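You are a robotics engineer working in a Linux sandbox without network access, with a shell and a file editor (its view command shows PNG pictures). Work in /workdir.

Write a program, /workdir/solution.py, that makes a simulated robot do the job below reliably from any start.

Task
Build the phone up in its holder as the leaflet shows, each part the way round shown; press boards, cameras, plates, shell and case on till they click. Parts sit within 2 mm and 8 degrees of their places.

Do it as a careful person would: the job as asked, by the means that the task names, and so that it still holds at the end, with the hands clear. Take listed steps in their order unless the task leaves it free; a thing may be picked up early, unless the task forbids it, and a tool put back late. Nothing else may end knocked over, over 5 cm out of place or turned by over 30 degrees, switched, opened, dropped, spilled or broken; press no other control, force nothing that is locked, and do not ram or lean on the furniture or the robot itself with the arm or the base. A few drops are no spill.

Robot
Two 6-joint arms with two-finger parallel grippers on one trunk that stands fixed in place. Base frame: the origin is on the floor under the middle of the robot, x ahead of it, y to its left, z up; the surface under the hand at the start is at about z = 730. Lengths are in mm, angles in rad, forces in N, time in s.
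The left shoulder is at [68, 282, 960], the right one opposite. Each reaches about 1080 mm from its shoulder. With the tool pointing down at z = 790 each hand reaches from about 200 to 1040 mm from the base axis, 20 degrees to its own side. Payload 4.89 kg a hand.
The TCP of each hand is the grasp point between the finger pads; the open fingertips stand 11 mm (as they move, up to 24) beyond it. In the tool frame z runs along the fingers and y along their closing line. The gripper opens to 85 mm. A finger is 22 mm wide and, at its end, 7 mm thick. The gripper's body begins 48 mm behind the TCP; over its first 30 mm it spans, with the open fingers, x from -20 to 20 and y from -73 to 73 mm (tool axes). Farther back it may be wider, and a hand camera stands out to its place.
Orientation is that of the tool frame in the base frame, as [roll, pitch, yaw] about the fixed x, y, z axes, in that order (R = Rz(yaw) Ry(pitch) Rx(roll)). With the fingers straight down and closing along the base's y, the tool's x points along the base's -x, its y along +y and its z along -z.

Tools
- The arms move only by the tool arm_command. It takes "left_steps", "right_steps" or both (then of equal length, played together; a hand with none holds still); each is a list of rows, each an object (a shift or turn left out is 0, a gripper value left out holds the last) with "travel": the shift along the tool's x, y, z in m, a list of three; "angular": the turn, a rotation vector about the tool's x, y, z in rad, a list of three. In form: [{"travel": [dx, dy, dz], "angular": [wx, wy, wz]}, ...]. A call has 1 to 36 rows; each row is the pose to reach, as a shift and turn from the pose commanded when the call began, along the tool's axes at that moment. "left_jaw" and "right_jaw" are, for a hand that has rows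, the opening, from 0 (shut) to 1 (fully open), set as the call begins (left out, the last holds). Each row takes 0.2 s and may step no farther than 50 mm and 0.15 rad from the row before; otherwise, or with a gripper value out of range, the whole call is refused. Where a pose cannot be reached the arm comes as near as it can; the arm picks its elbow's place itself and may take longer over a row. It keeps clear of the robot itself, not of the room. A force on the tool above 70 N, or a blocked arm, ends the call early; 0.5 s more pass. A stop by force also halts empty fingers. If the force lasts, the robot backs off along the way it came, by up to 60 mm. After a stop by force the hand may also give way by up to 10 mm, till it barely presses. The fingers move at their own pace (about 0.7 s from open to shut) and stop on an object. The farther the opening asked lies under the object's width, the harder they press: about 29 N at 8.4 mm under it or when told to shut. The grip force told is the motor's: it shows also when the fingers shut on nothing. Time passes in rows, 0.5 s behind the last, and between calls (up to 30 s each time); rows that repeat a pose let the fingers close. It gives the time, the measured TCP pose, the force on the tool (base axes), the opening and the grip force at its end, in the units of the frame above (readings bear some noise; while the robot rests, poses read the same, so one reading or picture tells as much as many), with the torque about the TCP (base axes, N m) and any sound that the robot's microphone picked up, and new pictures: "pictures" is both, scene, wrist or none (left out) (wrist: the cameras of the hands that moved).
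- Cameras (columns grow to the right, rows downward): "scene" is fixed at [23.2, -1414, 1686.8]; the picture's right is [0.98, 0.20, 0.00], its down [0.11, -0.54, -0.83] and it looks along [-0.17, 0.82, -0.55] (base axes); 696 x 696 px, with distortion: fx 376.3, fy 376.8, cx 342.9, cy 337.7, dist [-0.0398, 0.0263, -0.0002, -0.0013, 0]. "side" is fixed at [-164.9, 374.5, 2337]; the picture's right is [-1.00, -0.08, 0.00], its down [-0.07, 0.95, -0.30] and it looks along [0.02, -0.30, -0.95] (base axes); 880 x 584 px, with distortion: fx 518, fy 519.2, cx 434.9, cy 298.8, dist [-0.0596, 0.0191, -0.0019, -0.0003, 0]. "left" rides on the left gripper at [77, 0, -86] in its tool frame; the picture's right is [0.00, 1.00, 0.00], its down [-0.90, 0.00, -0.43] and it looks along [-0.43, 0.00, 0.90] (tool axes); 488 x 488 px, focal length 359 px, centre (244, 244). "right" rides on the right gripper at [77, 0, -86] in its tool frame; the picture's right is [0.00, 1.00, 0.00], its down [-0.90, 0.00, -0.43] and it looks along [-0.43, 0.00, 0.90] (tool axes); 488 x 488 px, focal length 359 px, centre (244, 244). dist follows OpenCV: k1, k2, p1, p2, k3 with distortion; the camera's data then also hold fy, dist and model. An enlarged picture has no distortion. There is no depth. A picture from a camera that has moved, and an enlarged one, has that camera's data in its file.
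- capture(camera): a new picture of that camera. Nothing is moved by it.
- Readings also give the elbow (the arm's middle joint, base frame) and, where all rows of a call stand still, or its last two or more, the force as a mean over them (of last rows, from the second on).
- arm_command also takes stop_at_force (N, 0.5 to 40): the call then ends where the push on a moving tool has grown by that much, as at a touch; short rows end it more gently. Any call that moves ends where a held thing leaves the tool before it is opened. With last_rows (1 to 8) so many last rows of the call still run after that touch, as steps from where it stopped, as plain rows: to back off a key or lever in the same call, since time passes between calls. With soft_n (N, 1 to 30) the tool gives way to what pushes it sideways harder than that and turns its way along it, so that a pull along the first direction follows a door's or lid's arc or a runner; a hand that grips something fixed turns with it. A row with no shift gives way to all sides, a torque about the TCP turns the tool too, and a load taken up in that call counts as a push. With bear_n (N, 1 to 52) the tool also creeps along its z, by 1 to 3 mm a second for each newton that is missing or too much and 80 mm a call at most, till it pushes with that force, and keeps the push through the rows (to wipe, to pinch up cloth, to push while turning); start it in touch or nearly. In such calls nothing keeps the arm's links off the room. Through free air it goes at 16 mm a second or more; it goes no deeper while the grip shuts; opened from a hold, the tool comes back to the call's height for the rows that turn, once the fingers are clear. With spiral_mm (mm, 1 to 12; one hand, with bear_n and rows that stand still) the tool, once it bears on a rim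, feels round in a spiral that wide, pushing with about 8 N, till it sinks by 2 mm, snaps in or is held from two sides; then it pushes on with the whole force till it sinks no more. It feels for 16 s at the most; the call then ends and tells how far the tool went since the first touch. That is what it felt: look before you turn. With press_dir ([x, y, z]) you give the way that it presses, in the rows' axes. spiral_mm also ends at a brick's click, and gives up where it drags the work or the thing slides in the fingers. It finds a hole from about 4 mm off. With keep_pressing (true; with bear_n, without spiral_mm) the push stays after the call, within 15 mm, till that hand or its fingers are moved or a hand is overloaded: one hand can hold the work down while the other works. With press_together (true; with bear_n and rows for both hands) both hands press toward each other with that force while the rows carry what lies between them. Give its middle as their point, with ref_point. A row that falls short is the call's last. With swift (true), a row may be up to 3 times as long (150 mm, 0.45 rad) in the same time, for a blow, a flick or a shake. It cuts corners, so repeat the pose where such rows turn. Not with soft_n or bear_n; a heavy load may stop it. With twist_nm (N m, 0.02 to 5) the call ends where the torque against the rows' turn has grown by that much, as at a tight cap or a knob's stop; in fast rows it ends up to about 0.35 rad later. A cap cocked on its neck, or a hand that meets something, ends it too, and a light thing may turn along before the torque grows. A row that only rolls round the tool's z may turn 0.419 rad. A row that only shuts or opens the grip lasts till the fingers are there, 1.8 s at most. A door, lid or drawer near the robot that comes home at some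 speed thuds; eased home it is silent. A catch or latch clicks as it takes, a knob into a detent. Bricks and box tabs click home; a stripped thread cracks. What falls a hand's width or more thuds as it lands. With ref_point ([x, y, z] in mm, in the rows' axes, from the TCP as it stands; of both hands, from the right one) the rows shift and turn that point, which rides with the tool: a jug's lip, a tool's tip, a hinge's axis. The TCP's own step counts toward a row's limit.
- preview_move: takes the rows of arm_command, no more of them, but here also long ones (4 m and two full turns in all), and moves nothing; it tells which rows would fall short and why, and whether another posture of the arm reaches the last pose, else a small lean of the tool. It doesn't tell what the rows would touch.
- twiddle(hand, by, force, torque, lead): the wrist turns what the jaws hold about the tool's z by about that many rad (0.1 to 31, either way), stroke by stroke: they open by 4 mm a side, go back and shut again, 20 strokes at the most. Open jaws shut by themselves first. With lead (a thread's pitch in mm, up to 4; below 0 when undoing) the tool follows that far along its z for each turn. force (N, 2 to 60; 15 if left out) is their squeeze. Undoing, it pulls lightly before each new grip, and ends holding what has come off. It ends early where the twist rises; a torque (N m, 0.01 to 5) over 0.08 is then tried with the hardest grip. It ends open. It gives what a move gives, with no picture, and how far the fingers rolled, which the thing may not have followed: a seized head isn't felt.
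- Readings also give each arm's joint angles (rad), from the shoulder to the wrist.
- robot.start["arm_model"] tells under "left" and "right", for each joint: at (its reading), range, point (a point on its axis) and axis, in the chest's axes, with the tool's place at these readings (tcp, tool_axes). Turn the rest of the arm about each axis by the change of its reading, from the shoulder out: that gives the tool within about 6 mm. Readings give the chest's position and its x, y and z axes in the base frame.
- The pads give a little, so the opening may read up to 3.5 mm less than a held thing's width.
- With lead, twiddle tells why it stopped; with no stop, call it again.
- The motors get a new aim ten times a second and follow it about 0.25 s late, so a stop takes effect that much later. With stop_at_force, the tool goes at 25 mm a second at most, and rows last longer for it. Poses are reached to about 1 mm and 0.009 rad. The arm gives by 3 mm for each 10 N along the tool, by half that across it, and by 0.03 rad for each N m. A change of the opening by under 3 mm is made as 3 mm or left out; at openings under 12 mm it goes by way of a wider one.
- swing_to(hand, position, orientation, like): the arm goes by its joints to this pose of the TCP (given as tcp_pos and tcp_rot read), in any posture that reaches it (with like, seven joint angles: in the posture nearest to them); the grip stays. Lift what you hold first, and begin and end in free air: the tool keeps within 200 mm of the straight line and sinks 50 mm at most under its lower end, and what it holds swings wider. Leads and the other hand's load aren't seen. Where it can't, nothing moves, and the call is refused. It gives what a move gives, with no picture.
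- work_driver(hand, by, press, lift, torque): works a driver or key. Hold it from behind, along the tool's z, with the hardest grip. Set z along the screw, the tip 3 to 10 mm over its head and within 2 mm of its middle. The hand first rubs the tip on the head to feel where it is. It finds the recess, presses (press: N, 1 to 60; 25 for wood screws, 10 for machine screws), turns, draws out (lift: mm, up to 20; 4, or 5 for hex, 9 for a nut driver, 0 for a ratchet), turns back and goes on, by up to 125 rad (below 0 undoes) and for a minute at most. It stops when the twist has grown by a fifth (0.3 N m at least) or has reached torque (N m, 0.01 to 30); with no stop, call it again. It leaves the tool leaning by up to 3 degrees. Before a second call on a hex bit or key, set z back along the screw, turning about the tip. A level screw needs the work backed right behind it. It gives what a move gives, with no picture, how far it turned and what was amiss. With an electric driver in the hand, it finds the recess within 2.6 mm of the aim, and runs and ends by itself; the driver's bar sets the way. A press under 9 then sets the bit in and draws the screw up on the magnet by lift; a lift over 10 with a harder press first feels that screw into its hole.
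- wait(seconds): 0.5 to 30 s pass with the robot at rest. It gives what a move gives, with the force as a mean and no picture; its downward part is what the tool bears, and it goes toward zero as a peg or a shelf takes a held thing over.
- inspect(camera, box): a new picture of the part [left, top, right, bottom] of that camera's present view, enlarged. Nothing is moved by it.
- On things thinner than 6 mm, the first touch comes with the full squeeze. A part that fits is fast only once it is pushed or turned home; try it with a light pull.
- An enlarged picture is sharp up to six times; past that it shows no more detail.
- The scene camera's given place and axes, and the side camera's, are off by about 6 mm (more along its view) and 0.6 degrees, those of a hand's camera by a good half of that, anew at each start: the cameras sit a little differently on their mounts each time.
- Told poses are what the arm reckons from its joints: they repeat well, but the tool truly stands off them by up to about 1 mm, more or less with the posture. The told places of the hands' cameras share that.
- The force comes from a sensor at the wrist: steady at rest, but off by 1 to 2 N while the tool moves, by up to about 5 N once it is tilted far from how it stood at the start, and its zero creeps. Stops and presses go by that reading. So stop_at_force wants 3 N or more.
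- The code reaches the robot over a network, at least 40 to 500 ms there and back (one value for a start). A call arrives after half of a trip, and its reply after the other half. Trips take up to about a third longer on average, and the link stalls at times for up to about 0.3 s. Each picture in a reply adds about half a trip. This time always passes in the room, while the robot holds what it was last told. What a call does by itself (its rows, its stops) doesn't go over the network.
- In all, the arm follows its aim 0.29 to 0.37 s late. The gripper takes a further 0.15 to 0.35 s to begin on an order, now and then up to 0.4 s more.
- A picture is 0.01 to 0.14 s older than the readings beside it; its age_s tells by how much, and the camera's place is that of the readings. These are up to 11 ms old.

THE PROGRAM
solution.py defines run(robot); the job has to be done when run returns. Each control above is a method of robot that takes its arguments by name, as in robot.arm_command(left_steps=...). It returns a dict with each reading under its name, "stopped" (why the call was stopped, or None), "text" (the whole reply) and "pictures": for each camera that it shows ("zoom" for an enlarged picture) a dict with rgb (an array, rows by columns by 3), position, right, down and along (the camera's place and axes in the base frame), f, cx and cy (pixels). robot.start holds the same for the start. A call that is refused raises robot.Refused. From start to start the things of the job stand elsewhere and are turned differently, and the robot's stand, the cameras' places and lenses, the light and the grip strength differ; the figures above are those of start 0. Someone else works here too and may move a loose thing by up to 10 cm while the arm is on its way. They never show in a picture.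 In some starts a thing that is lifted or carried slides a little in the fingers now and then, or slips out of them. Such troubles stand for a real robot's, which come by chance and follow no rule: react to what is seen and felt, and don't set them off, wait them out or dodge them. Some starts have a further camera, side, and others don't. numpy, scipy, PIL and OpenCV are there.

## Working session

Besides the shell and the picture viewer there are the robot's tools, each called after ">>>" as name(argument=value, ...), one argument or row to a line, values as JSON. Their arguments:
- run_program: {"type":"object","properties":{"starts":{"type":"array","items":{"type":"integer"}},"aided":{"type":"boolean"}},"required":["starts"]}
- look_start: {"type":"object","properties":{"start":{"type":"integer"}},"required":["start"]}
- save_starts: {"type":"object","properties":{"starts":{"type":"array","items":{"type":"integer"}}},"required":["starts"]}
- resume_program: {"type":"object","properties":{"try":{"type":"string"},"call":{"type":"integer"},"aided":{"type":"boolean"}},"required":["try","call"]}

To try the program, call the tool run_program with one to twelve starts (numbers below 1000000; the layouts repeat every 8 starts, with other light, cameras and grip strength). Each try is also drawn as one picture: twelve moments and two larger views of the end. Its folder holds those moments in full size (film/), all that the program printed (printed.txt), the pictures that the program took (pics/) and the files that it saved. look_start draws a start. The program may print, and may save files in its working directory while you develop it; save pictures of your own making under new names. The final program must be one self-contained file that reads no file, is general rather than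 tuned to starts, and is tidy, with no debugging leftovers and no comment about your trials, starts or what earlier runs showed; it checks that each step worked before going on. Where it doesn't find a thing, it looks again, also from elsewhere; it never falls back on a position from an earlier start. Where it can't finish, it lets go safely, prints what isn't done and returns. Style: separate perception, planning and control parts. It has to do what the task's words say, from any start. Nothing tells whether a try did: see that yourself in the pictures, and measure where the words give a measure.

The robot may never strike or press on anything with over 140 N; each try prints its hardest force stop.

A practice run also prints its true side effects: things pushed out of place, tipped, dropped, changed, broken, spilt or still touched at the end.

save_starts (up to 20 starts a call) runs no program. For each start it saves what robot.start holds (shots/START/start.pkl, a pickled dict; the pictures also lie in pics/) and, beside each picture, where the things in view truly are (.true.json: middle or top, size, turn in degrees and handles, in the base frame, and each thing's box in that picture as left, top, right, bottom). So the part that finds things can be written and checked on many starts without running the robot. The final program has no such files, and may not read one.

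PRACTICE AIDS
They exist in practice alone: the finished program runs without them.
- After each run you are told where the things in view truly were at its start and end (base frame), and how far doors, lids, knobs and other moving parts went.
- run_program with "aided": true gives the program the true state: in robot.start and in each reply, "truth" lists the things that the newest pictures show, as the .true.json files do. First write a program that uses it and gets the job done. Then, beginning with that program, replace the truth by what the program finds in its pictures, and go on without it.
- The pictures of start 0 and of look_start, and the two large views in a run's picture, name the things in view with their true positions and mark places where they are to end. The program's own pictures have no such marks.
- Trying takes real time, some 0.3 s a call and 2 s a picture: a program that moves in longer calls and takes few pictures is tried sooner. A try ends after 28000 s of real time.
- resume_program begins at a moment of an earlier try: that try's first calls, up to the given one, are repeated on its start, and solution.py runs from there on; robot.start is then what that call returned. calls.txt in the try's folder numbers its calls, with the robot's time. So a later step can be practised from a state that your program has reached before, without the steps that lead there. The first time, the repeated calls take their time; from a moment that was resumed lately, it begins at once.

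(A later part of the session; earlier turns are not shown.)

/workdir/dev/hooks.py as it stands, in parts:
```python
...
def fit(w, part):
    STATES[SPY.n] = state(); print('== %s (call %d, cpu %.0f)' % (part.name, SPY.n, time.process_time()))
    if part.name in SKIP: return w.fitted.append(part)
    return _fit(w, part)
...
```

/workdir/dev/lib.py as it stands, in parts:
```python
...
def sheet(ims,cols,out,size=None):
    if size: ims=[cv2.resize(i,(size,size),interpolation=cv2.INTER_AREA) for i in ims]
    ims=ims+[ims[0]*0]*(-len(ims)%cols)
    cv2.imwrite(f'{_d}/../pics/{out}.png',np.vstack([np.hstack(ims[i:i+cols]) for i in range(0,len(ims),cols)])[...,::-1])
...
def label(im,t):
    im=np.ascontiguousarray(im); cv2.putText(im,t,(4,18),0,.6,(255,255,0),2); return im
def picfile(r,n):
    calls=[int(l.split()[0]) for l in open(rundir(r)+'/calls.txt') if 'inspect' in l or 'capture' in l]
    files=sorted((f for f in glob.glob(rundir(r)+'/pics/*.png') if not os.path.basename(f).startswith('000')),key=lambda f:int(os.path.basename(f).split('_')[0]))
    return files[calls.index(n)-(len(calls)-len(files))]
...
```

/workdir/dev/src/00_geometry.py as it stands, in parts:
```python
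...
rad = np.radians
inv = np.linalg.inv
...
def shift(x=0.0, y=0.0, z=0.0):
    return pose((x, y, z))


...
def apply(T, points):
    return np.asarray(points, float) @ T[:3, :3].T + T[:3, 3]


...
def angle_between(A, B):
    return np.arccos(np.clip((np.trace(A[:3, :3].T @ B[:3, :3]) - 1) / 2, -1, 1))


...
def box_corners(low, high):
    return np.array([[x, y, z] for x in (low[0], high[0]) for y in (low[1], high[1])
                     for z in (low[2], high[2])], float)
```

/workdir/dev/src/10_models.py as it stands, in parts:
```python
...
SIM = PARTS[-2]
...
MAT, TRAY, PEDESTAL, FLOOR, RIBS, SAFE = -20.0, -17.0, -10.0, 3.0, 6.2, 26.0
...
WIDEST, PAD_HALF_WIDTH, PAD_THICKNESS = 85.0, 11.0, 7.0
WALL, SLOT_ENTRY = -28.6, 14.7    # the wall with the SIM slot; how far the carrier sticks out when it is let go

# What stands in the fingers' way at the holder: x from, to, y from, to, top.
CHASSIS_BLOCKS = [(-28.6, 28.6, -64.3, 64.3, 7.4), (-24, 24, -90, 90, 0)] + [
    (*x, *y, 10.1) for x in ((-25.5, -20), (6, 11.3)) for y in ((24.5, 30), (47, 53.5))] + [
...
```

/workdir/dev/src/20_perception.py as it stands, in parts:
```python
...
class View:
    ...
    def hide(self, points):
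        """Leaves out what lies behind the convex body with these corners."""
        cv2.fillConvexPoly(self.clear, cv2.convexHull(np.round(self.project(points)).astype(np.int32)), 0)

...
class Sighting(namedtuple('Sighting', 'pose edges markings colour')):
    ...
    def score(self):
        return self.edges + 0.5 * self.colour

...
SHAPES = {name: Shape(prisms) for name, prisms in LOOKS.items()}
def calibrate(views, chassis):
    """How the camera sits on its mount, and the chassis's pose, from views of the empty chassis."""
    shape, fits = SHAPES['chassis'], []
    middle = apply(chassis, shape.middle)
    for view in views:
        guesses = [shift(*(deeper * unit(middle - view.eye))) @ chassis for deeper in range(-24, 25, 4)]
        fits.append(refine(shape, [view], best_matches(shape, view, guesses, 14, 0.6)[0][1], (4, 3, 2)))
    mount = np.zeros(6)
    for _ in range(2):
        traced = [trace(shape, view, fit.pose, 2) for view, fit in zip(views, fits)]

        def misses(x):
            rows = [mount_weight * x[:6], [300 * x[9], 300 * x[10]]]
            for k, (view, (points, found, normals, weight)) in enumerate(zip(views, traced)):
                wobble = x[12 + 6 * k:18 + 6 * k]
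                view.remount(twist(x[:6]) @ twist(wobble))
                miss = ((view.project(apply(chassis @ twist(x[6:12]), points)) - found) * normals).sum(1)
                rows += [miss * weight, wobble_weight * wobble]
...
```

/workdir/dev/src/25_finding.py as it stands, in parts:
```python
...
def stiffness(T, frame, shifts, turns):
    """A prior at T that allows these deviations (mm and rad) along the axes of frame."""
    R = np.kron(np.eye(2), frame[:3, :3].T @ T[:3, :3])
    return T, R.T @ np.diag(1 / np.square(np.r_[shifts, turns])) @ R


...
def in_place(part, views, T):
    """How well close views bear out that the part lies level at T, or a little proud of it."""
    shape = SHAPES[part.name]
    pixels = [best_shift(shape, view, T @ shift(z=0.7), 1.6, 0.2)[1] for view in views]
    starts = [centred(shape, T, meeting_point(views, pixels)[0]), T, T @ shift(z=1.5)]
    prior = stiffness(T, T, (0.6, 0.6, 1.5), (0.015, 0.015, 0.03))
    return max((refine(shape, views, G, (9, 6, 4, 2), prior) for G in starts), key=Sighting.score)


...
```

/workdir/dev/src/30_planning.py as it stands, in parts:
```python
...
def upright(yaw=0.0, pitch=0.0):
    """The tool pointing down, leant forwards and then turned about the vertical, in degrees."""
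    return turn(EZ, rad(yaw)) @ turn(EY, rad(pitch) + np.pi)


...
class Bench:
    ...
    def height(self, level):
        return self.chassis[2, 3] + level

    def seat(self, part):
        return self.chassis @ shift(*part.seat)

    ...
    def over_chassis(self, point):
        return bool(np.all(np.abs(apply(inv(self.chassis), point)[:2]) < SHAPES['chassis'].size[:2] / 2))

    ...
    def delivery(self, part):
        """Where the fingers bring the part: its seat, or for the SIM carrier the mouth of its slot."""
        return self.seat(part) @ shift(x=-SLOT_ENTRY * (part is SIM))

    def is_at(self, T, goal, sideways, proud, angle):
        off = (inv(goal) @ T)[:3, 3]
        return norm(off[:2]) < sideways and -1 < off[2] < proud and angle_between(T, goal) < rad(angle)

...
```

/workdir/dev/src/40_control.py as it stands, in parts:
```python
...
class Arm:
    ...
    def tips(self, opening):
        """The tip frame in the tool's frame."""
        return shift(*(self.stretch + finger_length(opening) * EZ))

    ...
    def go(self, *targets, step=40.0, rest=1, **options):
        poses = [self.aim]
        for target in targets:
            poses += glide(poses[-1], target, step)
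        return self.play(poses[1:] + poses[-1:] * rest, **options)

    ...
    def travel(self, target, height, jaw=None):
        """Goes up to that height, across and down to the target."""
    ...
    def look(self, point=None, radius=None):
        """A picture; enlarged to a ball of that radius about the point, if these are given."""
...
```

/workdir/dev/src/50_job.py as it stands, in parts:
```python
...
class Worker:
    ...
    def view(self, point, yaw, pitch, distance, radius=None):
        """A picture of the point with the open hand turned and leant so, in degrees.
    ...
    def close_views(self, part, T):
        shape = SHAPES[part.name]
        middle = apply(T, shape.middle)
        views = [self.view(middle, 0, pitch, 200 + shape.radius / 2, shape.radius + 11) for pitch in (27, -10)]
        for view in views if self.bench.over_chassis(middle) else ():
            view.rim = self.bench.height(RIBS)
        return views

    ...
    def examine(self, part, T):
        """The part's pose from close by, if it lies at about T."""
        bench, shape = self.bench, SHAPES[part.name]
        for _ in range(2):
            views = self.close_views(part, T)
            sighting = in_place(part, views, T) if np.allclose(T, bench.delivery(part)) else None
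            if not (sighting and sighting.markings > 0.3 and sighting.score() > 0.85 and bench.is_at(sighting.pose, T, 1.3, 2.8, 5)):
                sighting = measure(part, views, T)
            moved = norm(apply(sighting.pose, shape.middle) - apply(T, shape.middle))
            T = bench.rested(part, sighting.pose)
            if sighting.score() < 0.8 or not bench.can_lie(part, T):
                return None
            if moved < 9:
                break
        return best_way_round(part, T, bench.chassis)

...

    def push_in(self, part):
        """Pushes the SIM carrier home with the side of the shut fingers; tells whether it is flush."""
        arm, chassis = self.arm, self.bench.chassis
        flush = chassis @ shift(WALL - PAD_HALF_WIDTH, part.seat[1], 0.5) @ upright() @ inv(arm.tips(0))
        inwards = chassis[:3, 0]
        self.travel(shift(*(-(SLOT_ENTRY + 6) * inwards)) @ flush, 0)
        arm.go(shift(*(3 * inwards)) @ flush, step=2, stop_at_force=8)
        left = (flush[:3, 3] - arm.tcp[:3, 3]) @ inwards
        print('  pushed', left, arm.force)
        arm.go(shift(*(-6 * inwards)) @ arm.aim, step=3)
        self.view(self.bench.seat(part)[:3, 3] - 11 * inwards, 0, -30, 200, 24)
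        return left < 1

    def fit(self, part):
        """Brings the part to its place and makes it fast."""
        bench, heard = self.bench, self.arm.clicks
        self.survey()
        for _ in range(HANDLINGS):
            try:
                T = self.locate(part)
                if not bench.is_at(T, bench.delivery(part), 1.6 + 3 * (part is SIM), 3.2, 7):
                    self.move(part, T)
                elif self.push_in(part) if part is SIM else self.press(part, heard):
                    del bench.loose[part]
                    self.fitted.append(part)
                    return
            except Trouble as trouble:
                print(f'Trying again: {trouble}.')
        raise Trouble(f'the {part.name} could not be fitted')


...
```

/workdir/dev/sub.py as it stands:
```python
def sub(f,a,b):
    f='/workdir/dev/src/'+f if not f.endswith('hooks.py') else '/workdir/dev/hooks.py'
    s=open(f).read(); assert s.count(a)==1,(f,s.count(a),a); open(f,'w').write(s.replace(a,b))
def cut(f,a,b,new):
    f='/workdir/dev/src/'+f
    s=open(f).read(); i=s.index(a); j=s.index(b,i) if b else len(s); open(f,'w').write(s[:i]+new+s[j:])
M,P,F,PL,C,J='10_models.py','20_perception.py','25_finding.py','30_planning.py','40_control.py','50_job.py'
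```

```bash
cd /workdir && cat dev/lib.py dev/show.py dev/pics.py dev/sub.py dev/x4.py dev/build.py dev/sum.sh dev/log.sh; ls runs | tail -20; ls pics | head -50
```

```text
import glob, os, pickle, time, sys
_d=os.path.dirname(os.path.abspath(__file__))
for _f in sorted(glob.glob(_d+'/src/[0-9]*.py')): exec(compile(open(_f).read(),_f,'exec'))
np.set_printoptions(precision=2,suppress=True,linewidth=170)
def ld(s,n,m=np.eye(4),run='005'):
    pic=pickle.load(open(f'{_d}/../runs/{run}_start{s}/{n}.pkl','rb'))['pic']; return View(pic,told_pose(pic),m)
def overlay(view,items,gain=True,rot=True):
    a=view.rgb.astype(float)
    if gain: a=np.clip(a/np.percentile(a,99.7),0,1)**0.75*255
    a=np.ascontiguousarray(a.astype(np.uint8)); a[view.clear==0]//=2
    for sh,T in items:
        for p in view.project(apply(T,sh.outline(view,T)[0])): cv2.circle(a,tuple(np.round(p*16).astype(int)),14,(0,255,0),-1,cv2.LINE_AA,4)
    return a[::-1,::-1].copy() if rot else a
def sheet(ims,cols,out,size=None):
    if size: ims=[cv2.resize(i,(size,size),interpolation=cv2.INTER_AREA) for i in ims]
    ims=ims+[ims[0]*0]*(-len(ims)%cols)
    cv2.imwrite(f'{_d}/../pics/{out}.png',np.vstack([np.hstack(ims[i:i+cols]) for i in range(0,len(ims),cols)])[...,::-1])
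TN={'battery':'lithium battery','SIM carrier':'sim carrier'}
RIGHT=('battery','SIM carrier','rear shell','bumper case')
NAMES=[n for n in LOOKS if 'chassis' not in n and 'tray' not in n]
PN={p.name:p for p in PARTS}
def tviews(s,n,cal,ks=(0,1,2)): return [ld(s,TN.get(n,n).replace(' ','_')+str(k),cal[s,'r' if n in RIGHT else 'l'][0]) for k in ks]
def truth(s,n): return pickle.load(open(f'{_d}/../runs/005_start{s}/truth.pkl','rb'))[TN.get(n,n)]
import json
from PIL import Image
def rundir(r): return f'{_d}/../runs/{r}'
def recs(r): return pickle.load(open(rundir(r)+'/dev.pkl','rb'))['rec']
def rview(r,e,k=0):
    f=picfile(r,e['calls'][k])
    j=json.load(open(f[:-4]+'.json')); j['rgb']=np.array(Image.open(f).convert('RGB')); v=View(j,e['poses'][k],np.eye(4))
    if e['clear']: v.clear=np.unpackbits(e['clear'][k])[:v.clear.size].reshape(v.clear.shape)
    return v
def label(im,t):
    im=np.ascontiguousarray(im); cv2.putText(im,t,(4,18),0,.6,(255,255,0),2); return im
def picfile(r,n):
    calls=[int(l.split()[0]) for l in open(rundir(r)+'/calls.txt') if 'inspect' in l or 'capture' in l]
    files=sorted((f for f in glob.glob(rundir(r)+'/pics/*.png') if not os.path.basename(f).startswith('000')),key=lambda f:int(os.path.basename(f).split('_')[0]))
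    return files[calls.index(n)-(len(calls)-len(files))]
def rectify(v,F,a,b,s=20,grid=1):
    """the plane z=0 of frame F, x range a (to the right), y range b (upwards)"""
    X,Y=np.meshgrid(np.arange(a[0],a[1],1/s),np.arange(b[1],b[0],-1/s)); px=v.project(apply(F,np.dstack([X,Y,0*X]))).astype(np.float32)
    im=cv2.remap(v.rgb,px[...,0],px[...,1],cv2.INTER_CUBIC).astype(float); im=np.ascontiguousarray((np.clip(im/np.percentile(im,99.5),0,1)**.7*255).astype(np.uint8))
    for x in range(int(np.ceil(a[0])),int(a[1]),grid):
        u=int((x-a[0])*s); cv2.line(im,(u,0),(u,14 if x%5==0 else 6),(255,0,0),1)
        if x%5==0: cv2.putText(im,str(x),(u-8,28),0,.45,(255,0,0),1)
    for y in range(int(np.ceil(b[0])),int(b[1]),grid):
        u=int((b[1]-y)*s); cv2.line(im,(0,u),(14 if y%5==0 else 6,u),(255,0,0),1)
        if y%5==0: cv2.putText(im,str(y),(16,u+4),0,.45,(255,0,0),1)
    return im
"""show.py size cols run:call,call ...: overlays of the records at these calls"""
from lib import *
ims=[]
for a in sys.argv[3:]:
    r,want=a.split(':'); r=r.replace('_','_start'); want=[int(c) for c in want.split(',')]; done=set()
    for e in recs(r)[::-1][::-1]:
        if e['calls'][-1] in want and (e['calls'][-1],e['kind']) not in done:
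            done.add((e['calls'][-1],e['kind']))
            for k,c in enumerate(e['calls']):
                ims.append(label(overlay(rview(r,e,k),[(SHAPES[e['part']],e['out'])]),'%s %d %s'%(r[9:],c,e['kind'])))
sheet(ims,int(sys.argv[2]),'a',int(sys.argv[1]))
"""pics.py run cols size call..."""
from lib import *
r=sys.argv[1]; ims=[]
for c in sys.argv[4:]:
    a=np.array(Image.open(picfile(r,int(c))).convert('RGB')).astype(float); a=(np.clip(a/np.percentile(a,99.7),0,1)**0.75*255).astype(np.uint8)
    ims.append(label(a[::-1,::-1],c))
sheet(ims,int(sys.argv[2]),'a',int(sys.argv[3]))
def sub(f,a,b):
    f='/workdir/dev/src/'+f if not f.endswith('hooks.py') else '/workdir/dev/hooks.py'
    s=open(f).read(); assert s.count(a)==1,(f,s.count(a),a); open(f,'w').write(s.replace(a,b))
def cut(f,a,b,new):
    f='/workdir/dev/src/'+f
    s=open(f).read(); i=s.index(a); j=s.index(b,i) if b else len(s); open(f,'w').write(s[:i]+new+s[j:])
M,P,F,PL,C,J='10_models.py','20_perception.py','25_finding.py','30_planning.py','40_control.py','50_job.py'
def lay(w, part, goal=None):
    b = w.bench; w.survey(); T = w.locate(part)
    if goal is None:
        O = b.obstacles(part); S = part_solids(part)
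        goal = next(G for m in (16, 13, 10) for x in range(-100, 101, 10) for y in range(-50, 51, 5) for G in [b.tray @ shift(x, y)] if headroom(grown(G @ S, m, 0), O)[0] < 0.1)
    plan = plan_handling(part, T, [(goal, 0)], b.chassis, b.obstacles(part), 6)
    _p(plan, b, part, T)
    w.set_down(part, w.pick(part, T, plan.grasp), plan.grasp.width, goal); b.loose[part] = goal
    return goal
def experiment(workers, fitted):
    global BITE
    BITE = 3.5
    w = workers['left']; w.get_bearings(); arm, b = w.arm, w.bench
    part = next(p for p in PARTS if p.name == 'antenna plate'); shape = SHAPES[part.name]
    T = lay(w, part)
    for force, roll in ((0, 0), (5, 0), (15, 0)):
        T = w.examine(part, T)
        tool = T @ upright() @ inv(arm.tips(18.8))
        w.travel(shift(z=8) @ tool, 24)
        arm.trim(); arm.feel(shift(z=-3) @ tool); print('touch', arm.tcp[2, 3] - tool[2, 3], arm.force)
        arm.go(shift(z=-force / 2.7) @ arm.aim, rest=2); print(arm.force, arm.opening)
        arm.look(apply(T, shape.middle), 16); print('pic', SPY.n)
        arm.set_jaw(13); print('closed', arm.opening, arm.force)
        arm.look(apply(T, shape.middle), 16); print('pic', SPY.n)
        arm.go(shift(z=6 + force / 2.7) @ arm.aim, step=2, rest=2); print('lifted', arm.opening)
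        arm.look(apply(T, shape.middle), 16); print('pic', SPY.n)
        arm.go(shift(z=-5) @ arm.aim, step=2); w.let_go(20)
"""build.py [hooks.py] [x.py ...] [@run:call]"""
import sys,glob,os,pickle,base64
d=os.path.dirname(os.path.abspath(__file__))
src=''.join(open(f).read() for f in sorted(glob.glob(d+'/src/[0-9]*.py')))
src=src.rstrip('\n')+'\n'
for f in sys.argv[1:]:
    if f.startswith('@'):
        r,c=f[1:].split(':'); st=pickle.load(open(f'{d}/../runs/{r}/dev.pkl','rb'))['states'][int(c)]
        src+='\nSTATE = pickle.loads(base64.b64decode(%r))\n'%base64.b64encode(pickle.dumps(st))
    elif '=' in f: src+='\n'+f+'\n'
    else: src+='\n\n'+open(f).read()
open(d+'/../solution.py','w').write(src)
#!/bin/bash
# sum.sh run : one line per start
for d in /workdir/runs/$1_start*; do echo -n "${d##*_start}: "; awk '/^== /{printf "| %s ",substr($2,1,4)} /^ plan/{printf "p"} /no plan/{printf "N"} /SLID/{printf "S"} /left the tool/&&/^  #/{printf "L"} /^Trying/{printf "!"} /  touch /{printf " %.1f",$2} /  press /{printf ">%.1f%s",$3,($4>0?"*":"")} /pushed/{printf " push %.1f",$2} /Trouble:|Error|Not done/{printf "\n   %s",$0} /^end call/{printf " [%s,%s]",$3,$5}' $d/printed.txt; echo; done
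#!/bin/bash
# log.sh run from-part lines
awk -v p="$2" '$0 ~ "^== "p {on=1} on' /workdir/runs/$1/printed.txt | grep -v '^\.\.\.' | head -${3:-30} | cut -c1-150 | sed 's/  */ /g'
010_start1
010_start2
010_start3
010_start4
010_start5
010_start6
010_start7
011_start3
012_start3
013_start3
014_start8
015_start8
016_start16
016_start17
016_start18
016_start19
016_start20
016_start21
016_start22
016_start23
a.png
b.png
c.png
d.png
m0.png
m1.png
```

```bash
cd /workdir && dev/log.sh 016_start19 SIM 45; echo; dev/log.sh 016_start20 SIM 30; ls runs/016_start19
```

```text
== SIM carrier (call 529, cpu 70)
 #536 measure 0.73/0.73/0.81 [ 51.8 -238.1 -13. ] [-28.1 2.6 -8.3]
 plan 3.9 w 22.9 bite 4.3 slack 1.7 at [ 0. -4.2 -2. ] pick -99/16 -> [ 51. -251. -10.] -90/12
 #539 follow 0.74/0.69 [0.08 0.05 0.08] [-0.4 -0.2 -0.5] open 26.5
 #543 gripped 0.63/0.61 [-0.05 -0.27 -0.31] [-3.9 -0.9 0.5] open 23.2
 #546 in_hand 0.85 open 23.2
 drop 3.5 left -0.5 [-2.4 -0.1 0.2] [ 0.3 -0.05 3.02]
 #551 in_hand 0.81 open 23.2
 #558 measure 0.77/0.77/0.85 [ 51.1 -250.4 -10.6] [ 0. 0. -0.7]
 plan 3.3 w 14.3 bite 4.0 slack 2.5 at [-8.4 0. -1.6] pick -1/12 -> [-32. 39. 3.] -0/12
 #561 follow 0.76/0.85 [0.08 0.02 0.1 ] [ 0.2 0.7 -0.1] open 18.7
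 #565 gripped 0.64/0.82 [ 1.01 -0.13 0.21] [ 1.7 0.4 -0.7] open 14.8
 #568 in_hand 0.82 open 14.8
 #573 in_hand 0.83 open 14.8
 try 0 0 [-10.43 0.23 -1.32 0. -0. -0. ]
 got [ 0.37 0.04 -0.82 0. -0. -0. ] [-1.3 1.4 -0.1]
 #576 in_hand 0.60 open 14.8
 #583 in_place 0.56/0.56/0.42 [-0.68 -0.78 -0.03] [ 0.2 -0.6 1.2]
 #583 measure 0.51/0.51/0.54 [-33.9 38. 1.6] [-0.4 24. 1. ]
 #589 measure 0.56/0.56/0.49 [-33.2 38. 1.3] [-0.5 16.5 1. ]
 #593 measure 0.52/0.52/0.55 [-33.6 38.1 1.3] [-0.2 23.6 1.1]
 #599 measure 0.54/0.54/0.54 [-34.3 38. 1.7] [-0.4 24.9 1.1]
 plan 3.9 w 14.3 bite 5.3 slack 2.5 at [-7.7 0. -2.3] pick 1/0 -> [-32. 39. 3.] -0/25
 #602 follow 0.51/0.44 [-0.31 0.07 -0.11] [ 0.2 -2.1 0.3] open 19.6
Trying again: the fingers did not close on the SIM carrier.
 #612 measure 0.54/0.54/0.41 [-34.3 38. 4.4] [ 0. -0. 1.6]
 #618 measure 0.50/0.50/0.55 [-34. 38. 1.2] [-0.1 24. 1.2]
 #628 measure 0.51/0.51/0.56 [-34. 38.1 0.8] [ 0.8 23.4 1.7]
Trying again: the SIM carrier is not to be found.
 #656 measure 0.53/0.53/0.49 [-32.5 37.7 -0.4] [0.1 6.8 1.8]
 #662 measure 0.54/0.54/0.49 [-33.2 38.1 0.6] [-0.4 9.3 1.3]
 #670 measure 0.52/0.52/0.57 [-34.2 38. 0.9] [ 0.2 25.6 1.7]
 #674 measure 0.54/0.54/0.48 [-32.9 38.1 2.5] [-0. -0. 1.6]
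Trying again: the SIM carrier is not to be found.
 #694 measure 0.54/0.54/0.49 [-33.1 38.1 0.8] [-0.3 7.5 1.4]
 #700 measure 0.55/0.55/0.47 [-32.8 38.2 2.2] [ 0. -0. 1.6]
 #708 measure 0.52/0.52/0.58 [-34.3 37.9 1.2] [ 0.3 25.9 1.7]
 #712 measure 0.54/0.54/0.51 [-32.7 38. 2.6] [-0. -0. 1.6]
Trying again: the SIM carrier is not to be found.
 #730 measure 0.54/0.54/0.49 [-33. 38. 0.5] [-0.6 7.3 1.4]
 #736 measure 0.56/0.56/0.47 [-32.7 38.1 2.5] [ 0. -0. 1.4]
 #744 measure 0.52/0.52/0.57 [-34.2 38. 1.3] [ 0.1 26. 1.8]
 #748 measure 0.51/0.51/0.54 [-33.9 38. 1. ] [-0.1 23.4 1.3]
Trying again: the SIM carrier is not to be found.
 #766 measure 0.54/0.54/0.51 [-32.8 37.9 0.6] [-0.3 7.1 1.6]

== SIM carrier (call 609, cpu 85)
 #618 measure 0.82/0.82/0.95 [ 39.3 -252. -11.6] [ -0.8 -28.3 5.2]
 plan 3.9 w 14.3 bite 4.6 slack 2.5 at [-10.5 0. 1.2] pick 5/4 -> [ 50. -249. -10.] 0/25
 #621 follow 0.72/0.78 [-0.2 -0.01 0.14] [ 0. -0.4 -0.1] open 19.8
 #625 gripped 0.63/0.62 [-0.27 -0.01 0.02] [ 0.7 -0.9 0.9] open 14.8
 #628 in_hand 0.88 open 14.8
 drop 0.0 left 0.2 [-0.7 0.7 0.1] [ 0.75 -0.22 0.19]
 #633 in_hand 0.87 open 14.8
 #640 measure 0.76/0.76/0.88 [ 50.9 -249. -10.5] [ 0. 0. -0.5]
 plan 3.3 w 14.3 bite 4.0 slack 2.5 at [-8.4 0. -1.6] pick -0/12 -> [-32. 39. 3.] 0/12
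 #643 follow 0.73/0.91 [-0.07 0.07 0.06] [ 0. -0.2 -0. ] open 19.8
 #647 gripped 0.62/0.87 [0.93 0.08 0.09] [-1.4 -0.2 -0.1] open 14.8
 #650 in_hand 0.88 open 14.4
 #655 in_hand 0.87 open 14.4
 try 0 0 [-10.59 -0.69 0.74 -0. 0. 0. ]
 got [-0.59 -0.45 -0.36 -0. 0. 0. ] [-0.2 -0.3 -1. ]
 #658 in_hand 0.70 open 14.4
 #665 in_place 0.59/0.59/0.58 [-1.41 -0.41 -0.47] [-0. -2.9 0.2]
 #665 measure 0.61/0.61/0.62 [-34.6 38.4 3.6] [ 0.2 27.6 0.6]
 plan 3.6 w 14.3 bite 3.9 slack 2.5 at [-9.1 0. -1.6] pick 1/16 -> [-32. 39. 3.] 0/12
 #668 follow 0.55/0.50 [-1.9 0.06 -0.36] [0.2 2.3 0.3] open 19.4
Trying again: the fingers did not close on the SIM carrier.
 #678 measure 0.59/0.59/0.63 [-34.6 38.7 3.8] [ 0.4 27.6 0.5]
 plan 3.6 w 14.3 bite 3.9 slack 2.5 at [-9.1 0. -1.6] pick 1/16 -> [-32. 39. 3.] 0/12
 #681 follow 0.56/0.55 [-1.7 -0.01 -0.29] [-0.2 2.7 -0.1] open 19.8
Trying again: the fingers did not close on the SIM carrier.
 #691 measure 0.59/0.59/0.65 [-34.7 38.5 4.3] [ 0.3 27.6 0.5]
 plan 3.6 w 14.3 bite 3.9 slack 2.5 at [-9.1 0. -1.6] pick 1/16 -> [-32. 39. 3.] 0/12
 #694 follow 0.56/0.52 [-1.94 0.02 -0.35] [-0. 2.6 -0.2] open 19.4
Trying again: the fingers did not close on the SIM carrier.
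calls.txt
dev.pkl
film
film.png
pics
printed.txt
solution.py
```

```bash
cd /workdir/dev && python3 - <<'E'
from lib import *
ims=[]
for r,cs in (('016_start19',(576,581,583)),('016_start20',(658,663,665)),):
    for c in cs:
        a=np.array(Image.open(picfile(r,int(c))).convert('RGB')).astype(float); a=(np.clip(a/np.percentile(a,99.7),0,1)**0.75*255).astype(np.uint8)
        ims.append(label(a[::-1,::-1],str(c)))
sheet(ims,3,'a',440)
E
```

```text
(no output)
```

View /workdir/pics/a.png

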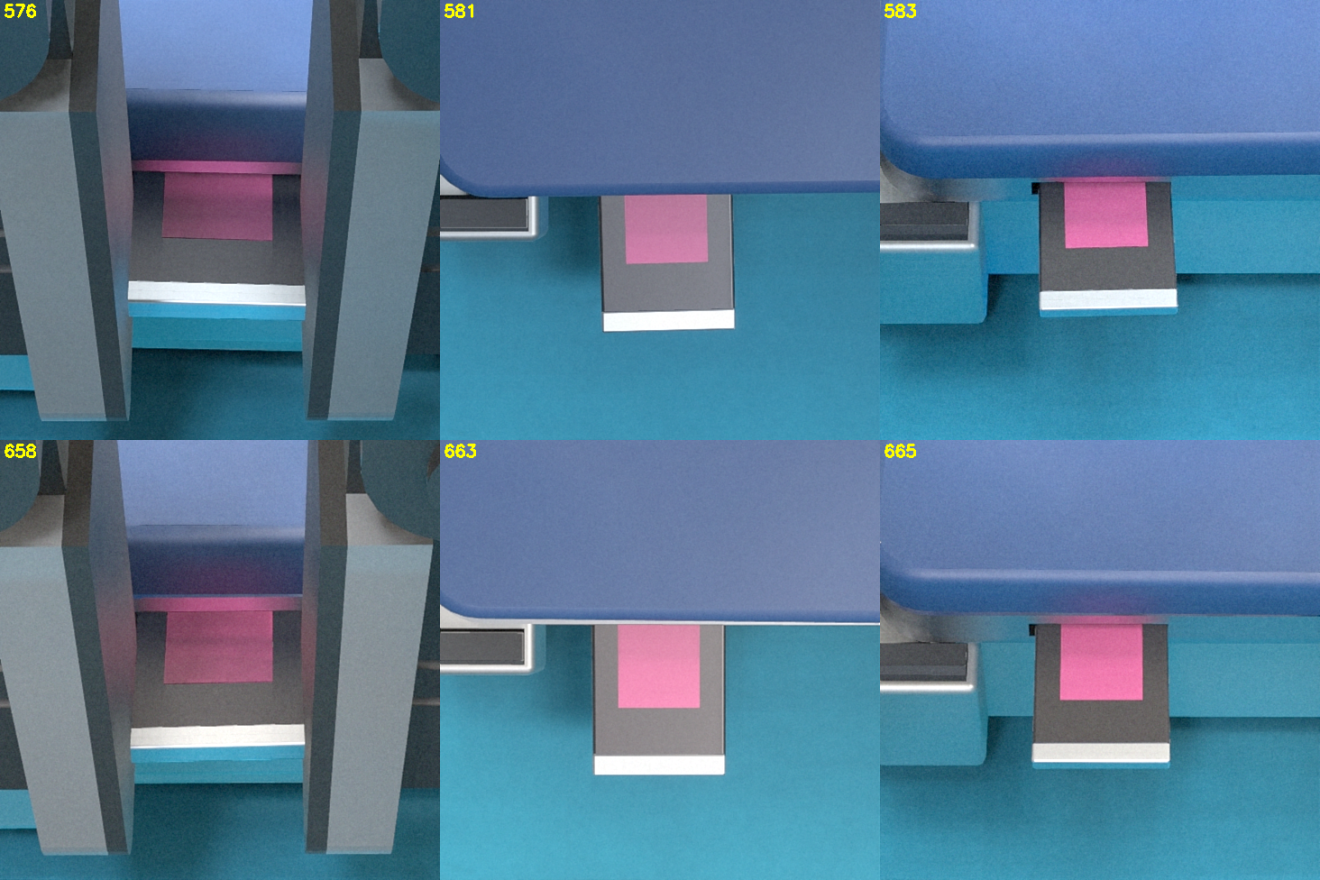

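```bash
cd /workdir/dev && python3 - <<'E'
from sub import *
sub(PL,'''    def is_at(self''','''    def in_slot(self, T):
        """Whether the nose of the SIM carrier, at T, is inside its slot."""
        x, y, z = apply(inv(self.seat(SIM)) @ T, (SHAPES[SIM.name].high[0], 0, 0))
        return x > SHAPES[SIM.name].low[0] and abs(y) < 2.5 and abs(z) < 2.5 and angle_between(T, self.chassis) < rad(14)

    def delivered(self, part, T):
        return self.in_slot(T) if part is SIM else self.is_at(T, self.seat(part), 1.6, 3.2, 7)

    def is_at(self''')
sub(F,'''    prior = stiffness(T, T, (0.6, 0.6, 1.5), (0.015, 0.015, 0.03))
''','''    prior = stiffness(T, T, (2 if part is SIM else 0.6, 0.6, 1.5), (0.015, 0.08 if part is SIM else 0.015, 0.03))
''')
sub(J,'''        for view in views if self.bench.over_chassis(middle) else ():
            view.rim = self.bench.height(RIBS)
''','''        for view in views:
            if part is SIM and self.bench.in_slot(T):
                view.hide(apply(self.bench.chassis, ABOVE_SLOT))
            elif self.bench.over_chassis(middle):
                view.rim = self.bench.height(RIBS)
''')
sub(M,'''
# What stands in the fingers' way''','''ABOVE_SLOT = box_corners((WALL, -64, 4.6), (-WALL, 64, 11.6))

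# What stands in the fingers' way''')
sub(J,"sighting.score() > 0.85 and bench.is_at(sighting.pose, T, 1.3, 2.8, 5)):","sighting.score() > 0.85 and bench.delivered(part, sighting.pose)):")
sub(J,"if not bench.is_at(T, bench.delivery(part), 1.6 + 3 * (part is SIM), 3.2, 7):","if not bench.delivered(part, T):")
cut(J,"    def push_in(self, part):","    def fit(self, part):",'''    def push_in(self, part):
        """Pushes the SIM carrier home with the side of the shut fingers; tells whether it is flush."""
        arm, chassis = self.arm, self.bench.chassis
        flush = chassis @ shift(WALL - PAD_HALF_WIDTH, part.seat[1], -1.5) @ upright() @ inv(arm.tips(0))
        inwards = chassis[:3, 0]
        self.travel(shift(*(-(SLOT_ENTRY + 8) * inwards)) @ flush, 0)
        for force in (4, 8):
            arm.go(shift(*((1 + force / 3) * inwards)) @ flush, step=2, stop_at_force=force)
            left = (flush[:3, 3] - arm.tcp[:3, 3]) @ inwards
            print('  pushed', left, arm.force)
            arm.look(self.bench.seat(part)[:3, 3], 40)
        arm.go(shift(*(-6 * inwards)) @ arm.aim, step=3)
        self.view(self.bench.seat(part)[:3, 3] - 11 * inwards, 0, -30, 200, 24)
        self.view(self.bench.seat(part)[:3, 3] - 11 * inwards, 0, -10, 200, 24)
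        return left < 1

''')
E
python3 build.py hooks.py @016_start19:529 && grep -n "^== " ../runs/016_start19/printed.txt
```

```text
3:== main board (call 39, cpu 5)
15:== large camera (call 72, cpu 17)
27:== small camera (call 106, cpu 21)
39:== vibration motor (call 140, cpu 26)
50:== earpiece (call 174, cpu 28)
61:== charging board (call 208, cpu 31)
80:== loudspeaker (call 266, cpu 40)
98:== battery (call 324, cpu 46)
109:== board shield (call 359, cpu 54)
128:== antenna plate (call 414, cpu 60)
152:== rear shell (call 493, cpu 68)
166:== SIM carrier (call 529, cpu 70)
```

>>> resume_program(
  try="016_start19",
  call=529,
)

```text
start 19: the program ran to its end; ended at 1067 s after 137 calls; force stops 0; side effects: none; picture: runs/017_start19/film.png
truly, at the start (base frame, mm): earpiece middle [620.0, 255.0, 743.0], turned -90.0 degrees; loudspeaker middle [434.0, 238.0, 736.0], turned -90.0 degrees; lithium battery middle [630.0, -165.0, 743.0], turned -90.0 degrees; sim carrier middle [632.0, -238.0, 737.0], turned -99.0 degrees; main board middle [530.0, 195.0, 741.0], turned -90.0 degrees; board shield middle [619.0, 206.0, 740.0], turned -86.0 degrees; large camera middle [440.0, 195.0, 744.0], turned -90.0 degrees; small camera middle [530.0, 140.0, 743.0], turned -90.0 degrees; charging board middle [579.0, 166.0, 735.0], turned -93.0 degrees; antenna plate middle [565.0, 255.0, 738.0], turned -90.0 degrees; rear shell middle [440.0, -200.0, 743.0], turned -90.0 degrees; bumper case middle [535.0, -200.0, 745.0], turned -90.0 degrees; precision driver middle [626.0, 351.0, 795.0], turned -90.0 degrees; precision driver middle [662.0, 351.0, 795.0], turned -90.0 degrees; precision driver middle [626.0, 387.0, 795.0], turned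 -90.0 degrees; precision driver middle [662.0, 387.0, 795.0], turned -90.0 degrees
truly, at the end (base frame, mm): loudspeaker middle [592.0, -51.0, 756.0], turned -90.0 degrees; lithium battery middle [581.0, -8.0, 756.0], turned -90.0 degrees; main board middle [573.0, 39.0, 757.0], turned -90.0 degrees; antenna plate middle [580.0, -51.0, 760.0], turned -89.0 degrees; rear shell middle [580.0, 0.0, 759.0], turned -89.0 degrees; bumper case middle [580.0, 0.0, 758.0], turned -90.0 degrees; precision driver middle [626.0, 351.0, 795.0], turned -90.0 degrees; precision driver middle [626.0, 387.0, 795.0], turned -90.0 degrees; spare bit middle [548.0, 342.0, 748.0], turned -90.0 degrees; spare bit middle [548.0, 367.0, 748.0], turned -90.0 degrees; precision driver middle [662.0, 351.0, 795.0], turned -90.0 degrees; precision driver middle [626.0, 423.0, 795.0], turned -90.0 degrees; spare bit middle [548.0, 392.0, 748.0], turned -90.0 degrees; bit ring middle [435.0, 405.0, 741.0], turned -90.0 degrees; precision driver middle [662.0, 387.0, 795.0], turned -90.0 degrees; spare bit middle [548.0, 417.0, 748.0], turned -90.0 degrees
.............................................................................................................................................................................................................................................................................................................................................................................................................................................................................................................................................................................................................................................................................................................................................................................................................................................................................................................................................................................................................................................................................................................................................................................................................................................................................................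......................................................................................................................................................................................................................................................................................................................................................................................................................................................................................................................................................................................................................................................................................................................................................................................................................................................................................................................................................................................................................................................................................................................................................................................................................................................................................................
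```

```bash
cd /workdir && dev/log.sh 017_start19 SIM 60; grep -n "inspect" runs/017_start19/calls.txt | tail -22 | cut -c1-20 | tr '\n' ' '
```

```text
== SIM carrier (call 533, cpu 1)
 #540 measure 0.74/0.74/0.86 [ 51.8 -237.9 -12.9] [-28.2 2.8 -8.2]
 plan 3.9 w 22.9 bite 4.3 slack 1.7 at [ 0. -4.2 -2. ] pick -99/16 -> [ 51. -251. -10.] -90/12
 #543 follow 0.73/0.71 [ 0.32 -0.07 0.08] [-0.4 -0. -0.7] open 26.5
 #547 gripped 0.65/0.65 [-0.13 0.54 -0.16] [-1.8 0. 0.5] open 23.2
 #550 in_hand 0.85 open 23.2
 drop 0.0 left 0.2 [-3. -0.6 2.5] [ 0.5 -0.03 0.16]
 #555 in_hand 0.85 open 23.2
 #562 measure 0.78/0.78/0.77 [ 51.4 -250.7 -10.5] [0. 0. 1.5]
 plan 4.5 w 14.3 bite 4.0 slack 1.7 at [-8.4 0. -1.6] pick 1/12 -> [-32. 39. 3.] -0/12
 #565 follow 0.81/0.84 [0. 0.14 0.05] [-0.1 0.1 -0.1] open 18.0
 #569 gripped 0.62/0.82 [ 0.49 -0.05 0.15] [ 0.6 0.6 -0.1] open 14.4
 #572 in_hand 0.87 open 14.4
 #577 in_hand 0.83 open 14.4
 try 0 0 [-10.52 -0.16 0.13 0. 0. -0. ]
 got [ 0.48 -0.32 -0.37 0. 0. -0. ] [-1.3 0.9 0. ]
 #580 in_hand 0.58 open 14.4
 #587 in_place 0.83/0.83/0.50 [-0.64 -0.62 0.08] [ 0. -4.8 1.4]
 pushed -0.4094721275957493 [-1.5 0.5 -0.5]
 pushed -0.5093572208028577 [-1.9 -0.1 -0.1]
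== bumper case (call 598, cpu 4)
 #604 measure 0.92/0.89/0.63 [ -44.9 -200.2 -9.9] [ 0. -0. 0.1]
 plan 0.6 w 61.0 bite 4.1 slack 2.5 at [ 0. -0. 6.5] pick -90/0 -> [ 0. -0. 2.] -90/0
 #607 follow 0.96/0.70 [0.31 0.19 0.02] [ 0. -0.1 -0. ] open 66.4
 #611 gripped 0.78/0.69 [ 0.16 -0.21 0.97] [-0.1 -2.9 -0.1] open 59.9
 #612 stopped in row 3 (right hand): the held thing left the tool; the commanded pose is now the measured one
Trying again: the bumper case slipped out of the fingers.
 #620 measure 0.67/0.21/0.00 seat [ 2.24 0.93 -4.52] [0. 0. 0.8]
 #634 measure 0.92/0.90/0.64 [ -48.1 -200.1 -9.9] [ 0. -0. -0.2]
 plan 0.6 w 61.0 bite 4.1 slack 2.5 at [0. 0. 6.5] pick 90/0 -> [ 0. -0. 2.] 90/0
 #637 follow 0.96/0.81 [ 0.18 -0.16 0.05] [ 0.2 -0.4 0. ] open 66.4
 #641 gripped 0.88/0.73 [ 0.19 -0.05 0.34] [ 0.3 -1.1 -0.1] open 60.8
 #644 in_hand 0.98 open 60.8
 drop 0.0 left 1.7 [-2.1 -0.1 3.3] [-0.12 -0.17 1.74]
 #649 in_hand 0.99 open 60.8
 #656 in_place 0.95/0.97/0.77 [ 0.07 -0.15 1.55] [ 0. -0.1 0.1]
 touch 2.10 0
 press 22 0.90 0
 touch 2.10 0
 #663 heard: snap
 press 31 0.80 1
end call 666 cpu 14
596:596 949.0 s insp 598:598 951.0 s insp 600:600 953.9 s insp 602:602 956.1 s insp 604:604 958.5 s insp 607:607 966.8 s insp 611:611 972.4 s insp 618:618 987.4 s insp 620:620 989.9 s insp 622:622 992.6 s insp 624:624 995.0 s insp 626:626 997.3 s insp 628:628 1000.3 s ins 630:630 1003.8 s ins 632:632 1006.6 s ins 634:634 1009.0 s ins 637:637 1017.3 s ins 641:641 1022.9 s ins 644:644 1029.5 s ins 649:649 1035.2 s ins 654:654 1043.9 s ins 656:656 1046.3 s ins 
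```

View /workdir/runs/017_start19/film.png

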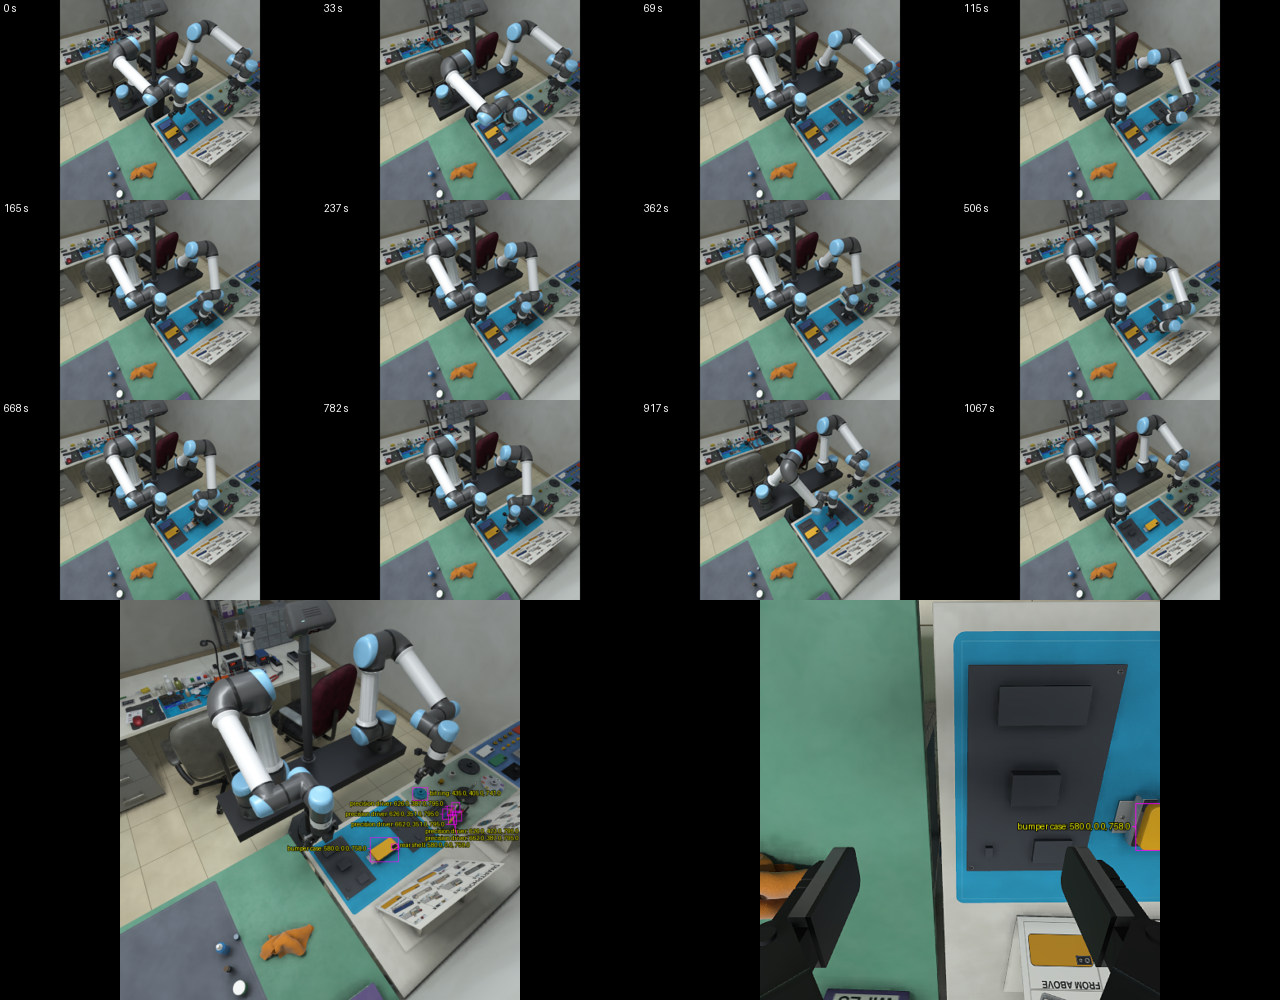

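```bash
cd /workdir/dev && python3 pics.py 017_start19 4 380 591 593 596 598 611 641 654 656
```

```text
Traceback (most recent call last):
  File "/workdir/dev/pics.py", line 5, in <module>
    a=np.array(Image.open(picfile(r,int(c))).convert('RGB')).astype(float); a=(np.clip(a/np.percentile(a,99.7),0,1)**0.75*255).astype(np.uint8)
                          ~~~~~~~^^^^^^^^^^
  File "/workdir/dev/lib.py", line 38, in picfile
    return files[calls.index(n)-(len(calls)-len(files))]
                 ~~~~~~~~~~~^^^
ValueError: 591 is not in list
```

View /workdir/pics/a.png

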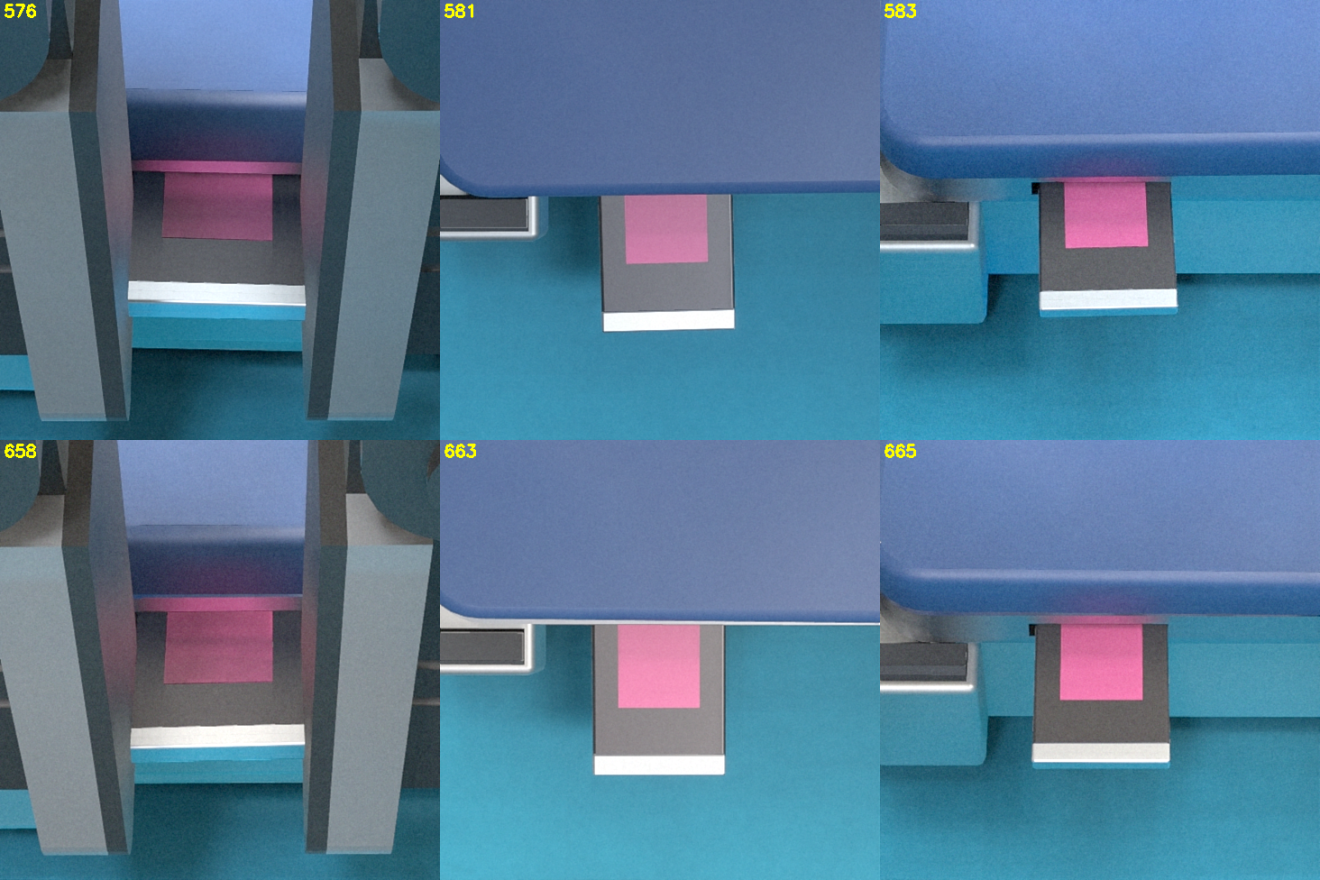

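```bash
cd /workdir/dev && sed -n '588,598p' ../runs/017_start19/calls.txt | cut -c1-60; python3 pics.py 017_start19 4 350 590 592 596 598 611 641 654 656 || python3 pics.py 017_start19 3 400 596 598 611 641 654 656
```

```text
588 938.6 s arm_command
589 942.2 s arm_command
590 942.4 s inspect
591 943.9 s arm_command
592 944.1 s inspect
593 945.6 s arm_command
594 946.9 s arm_command
595 948.9 s arm_command
596 949.0 s inspect
597 950.9 s arm_command
598 951.0 s inspect
```

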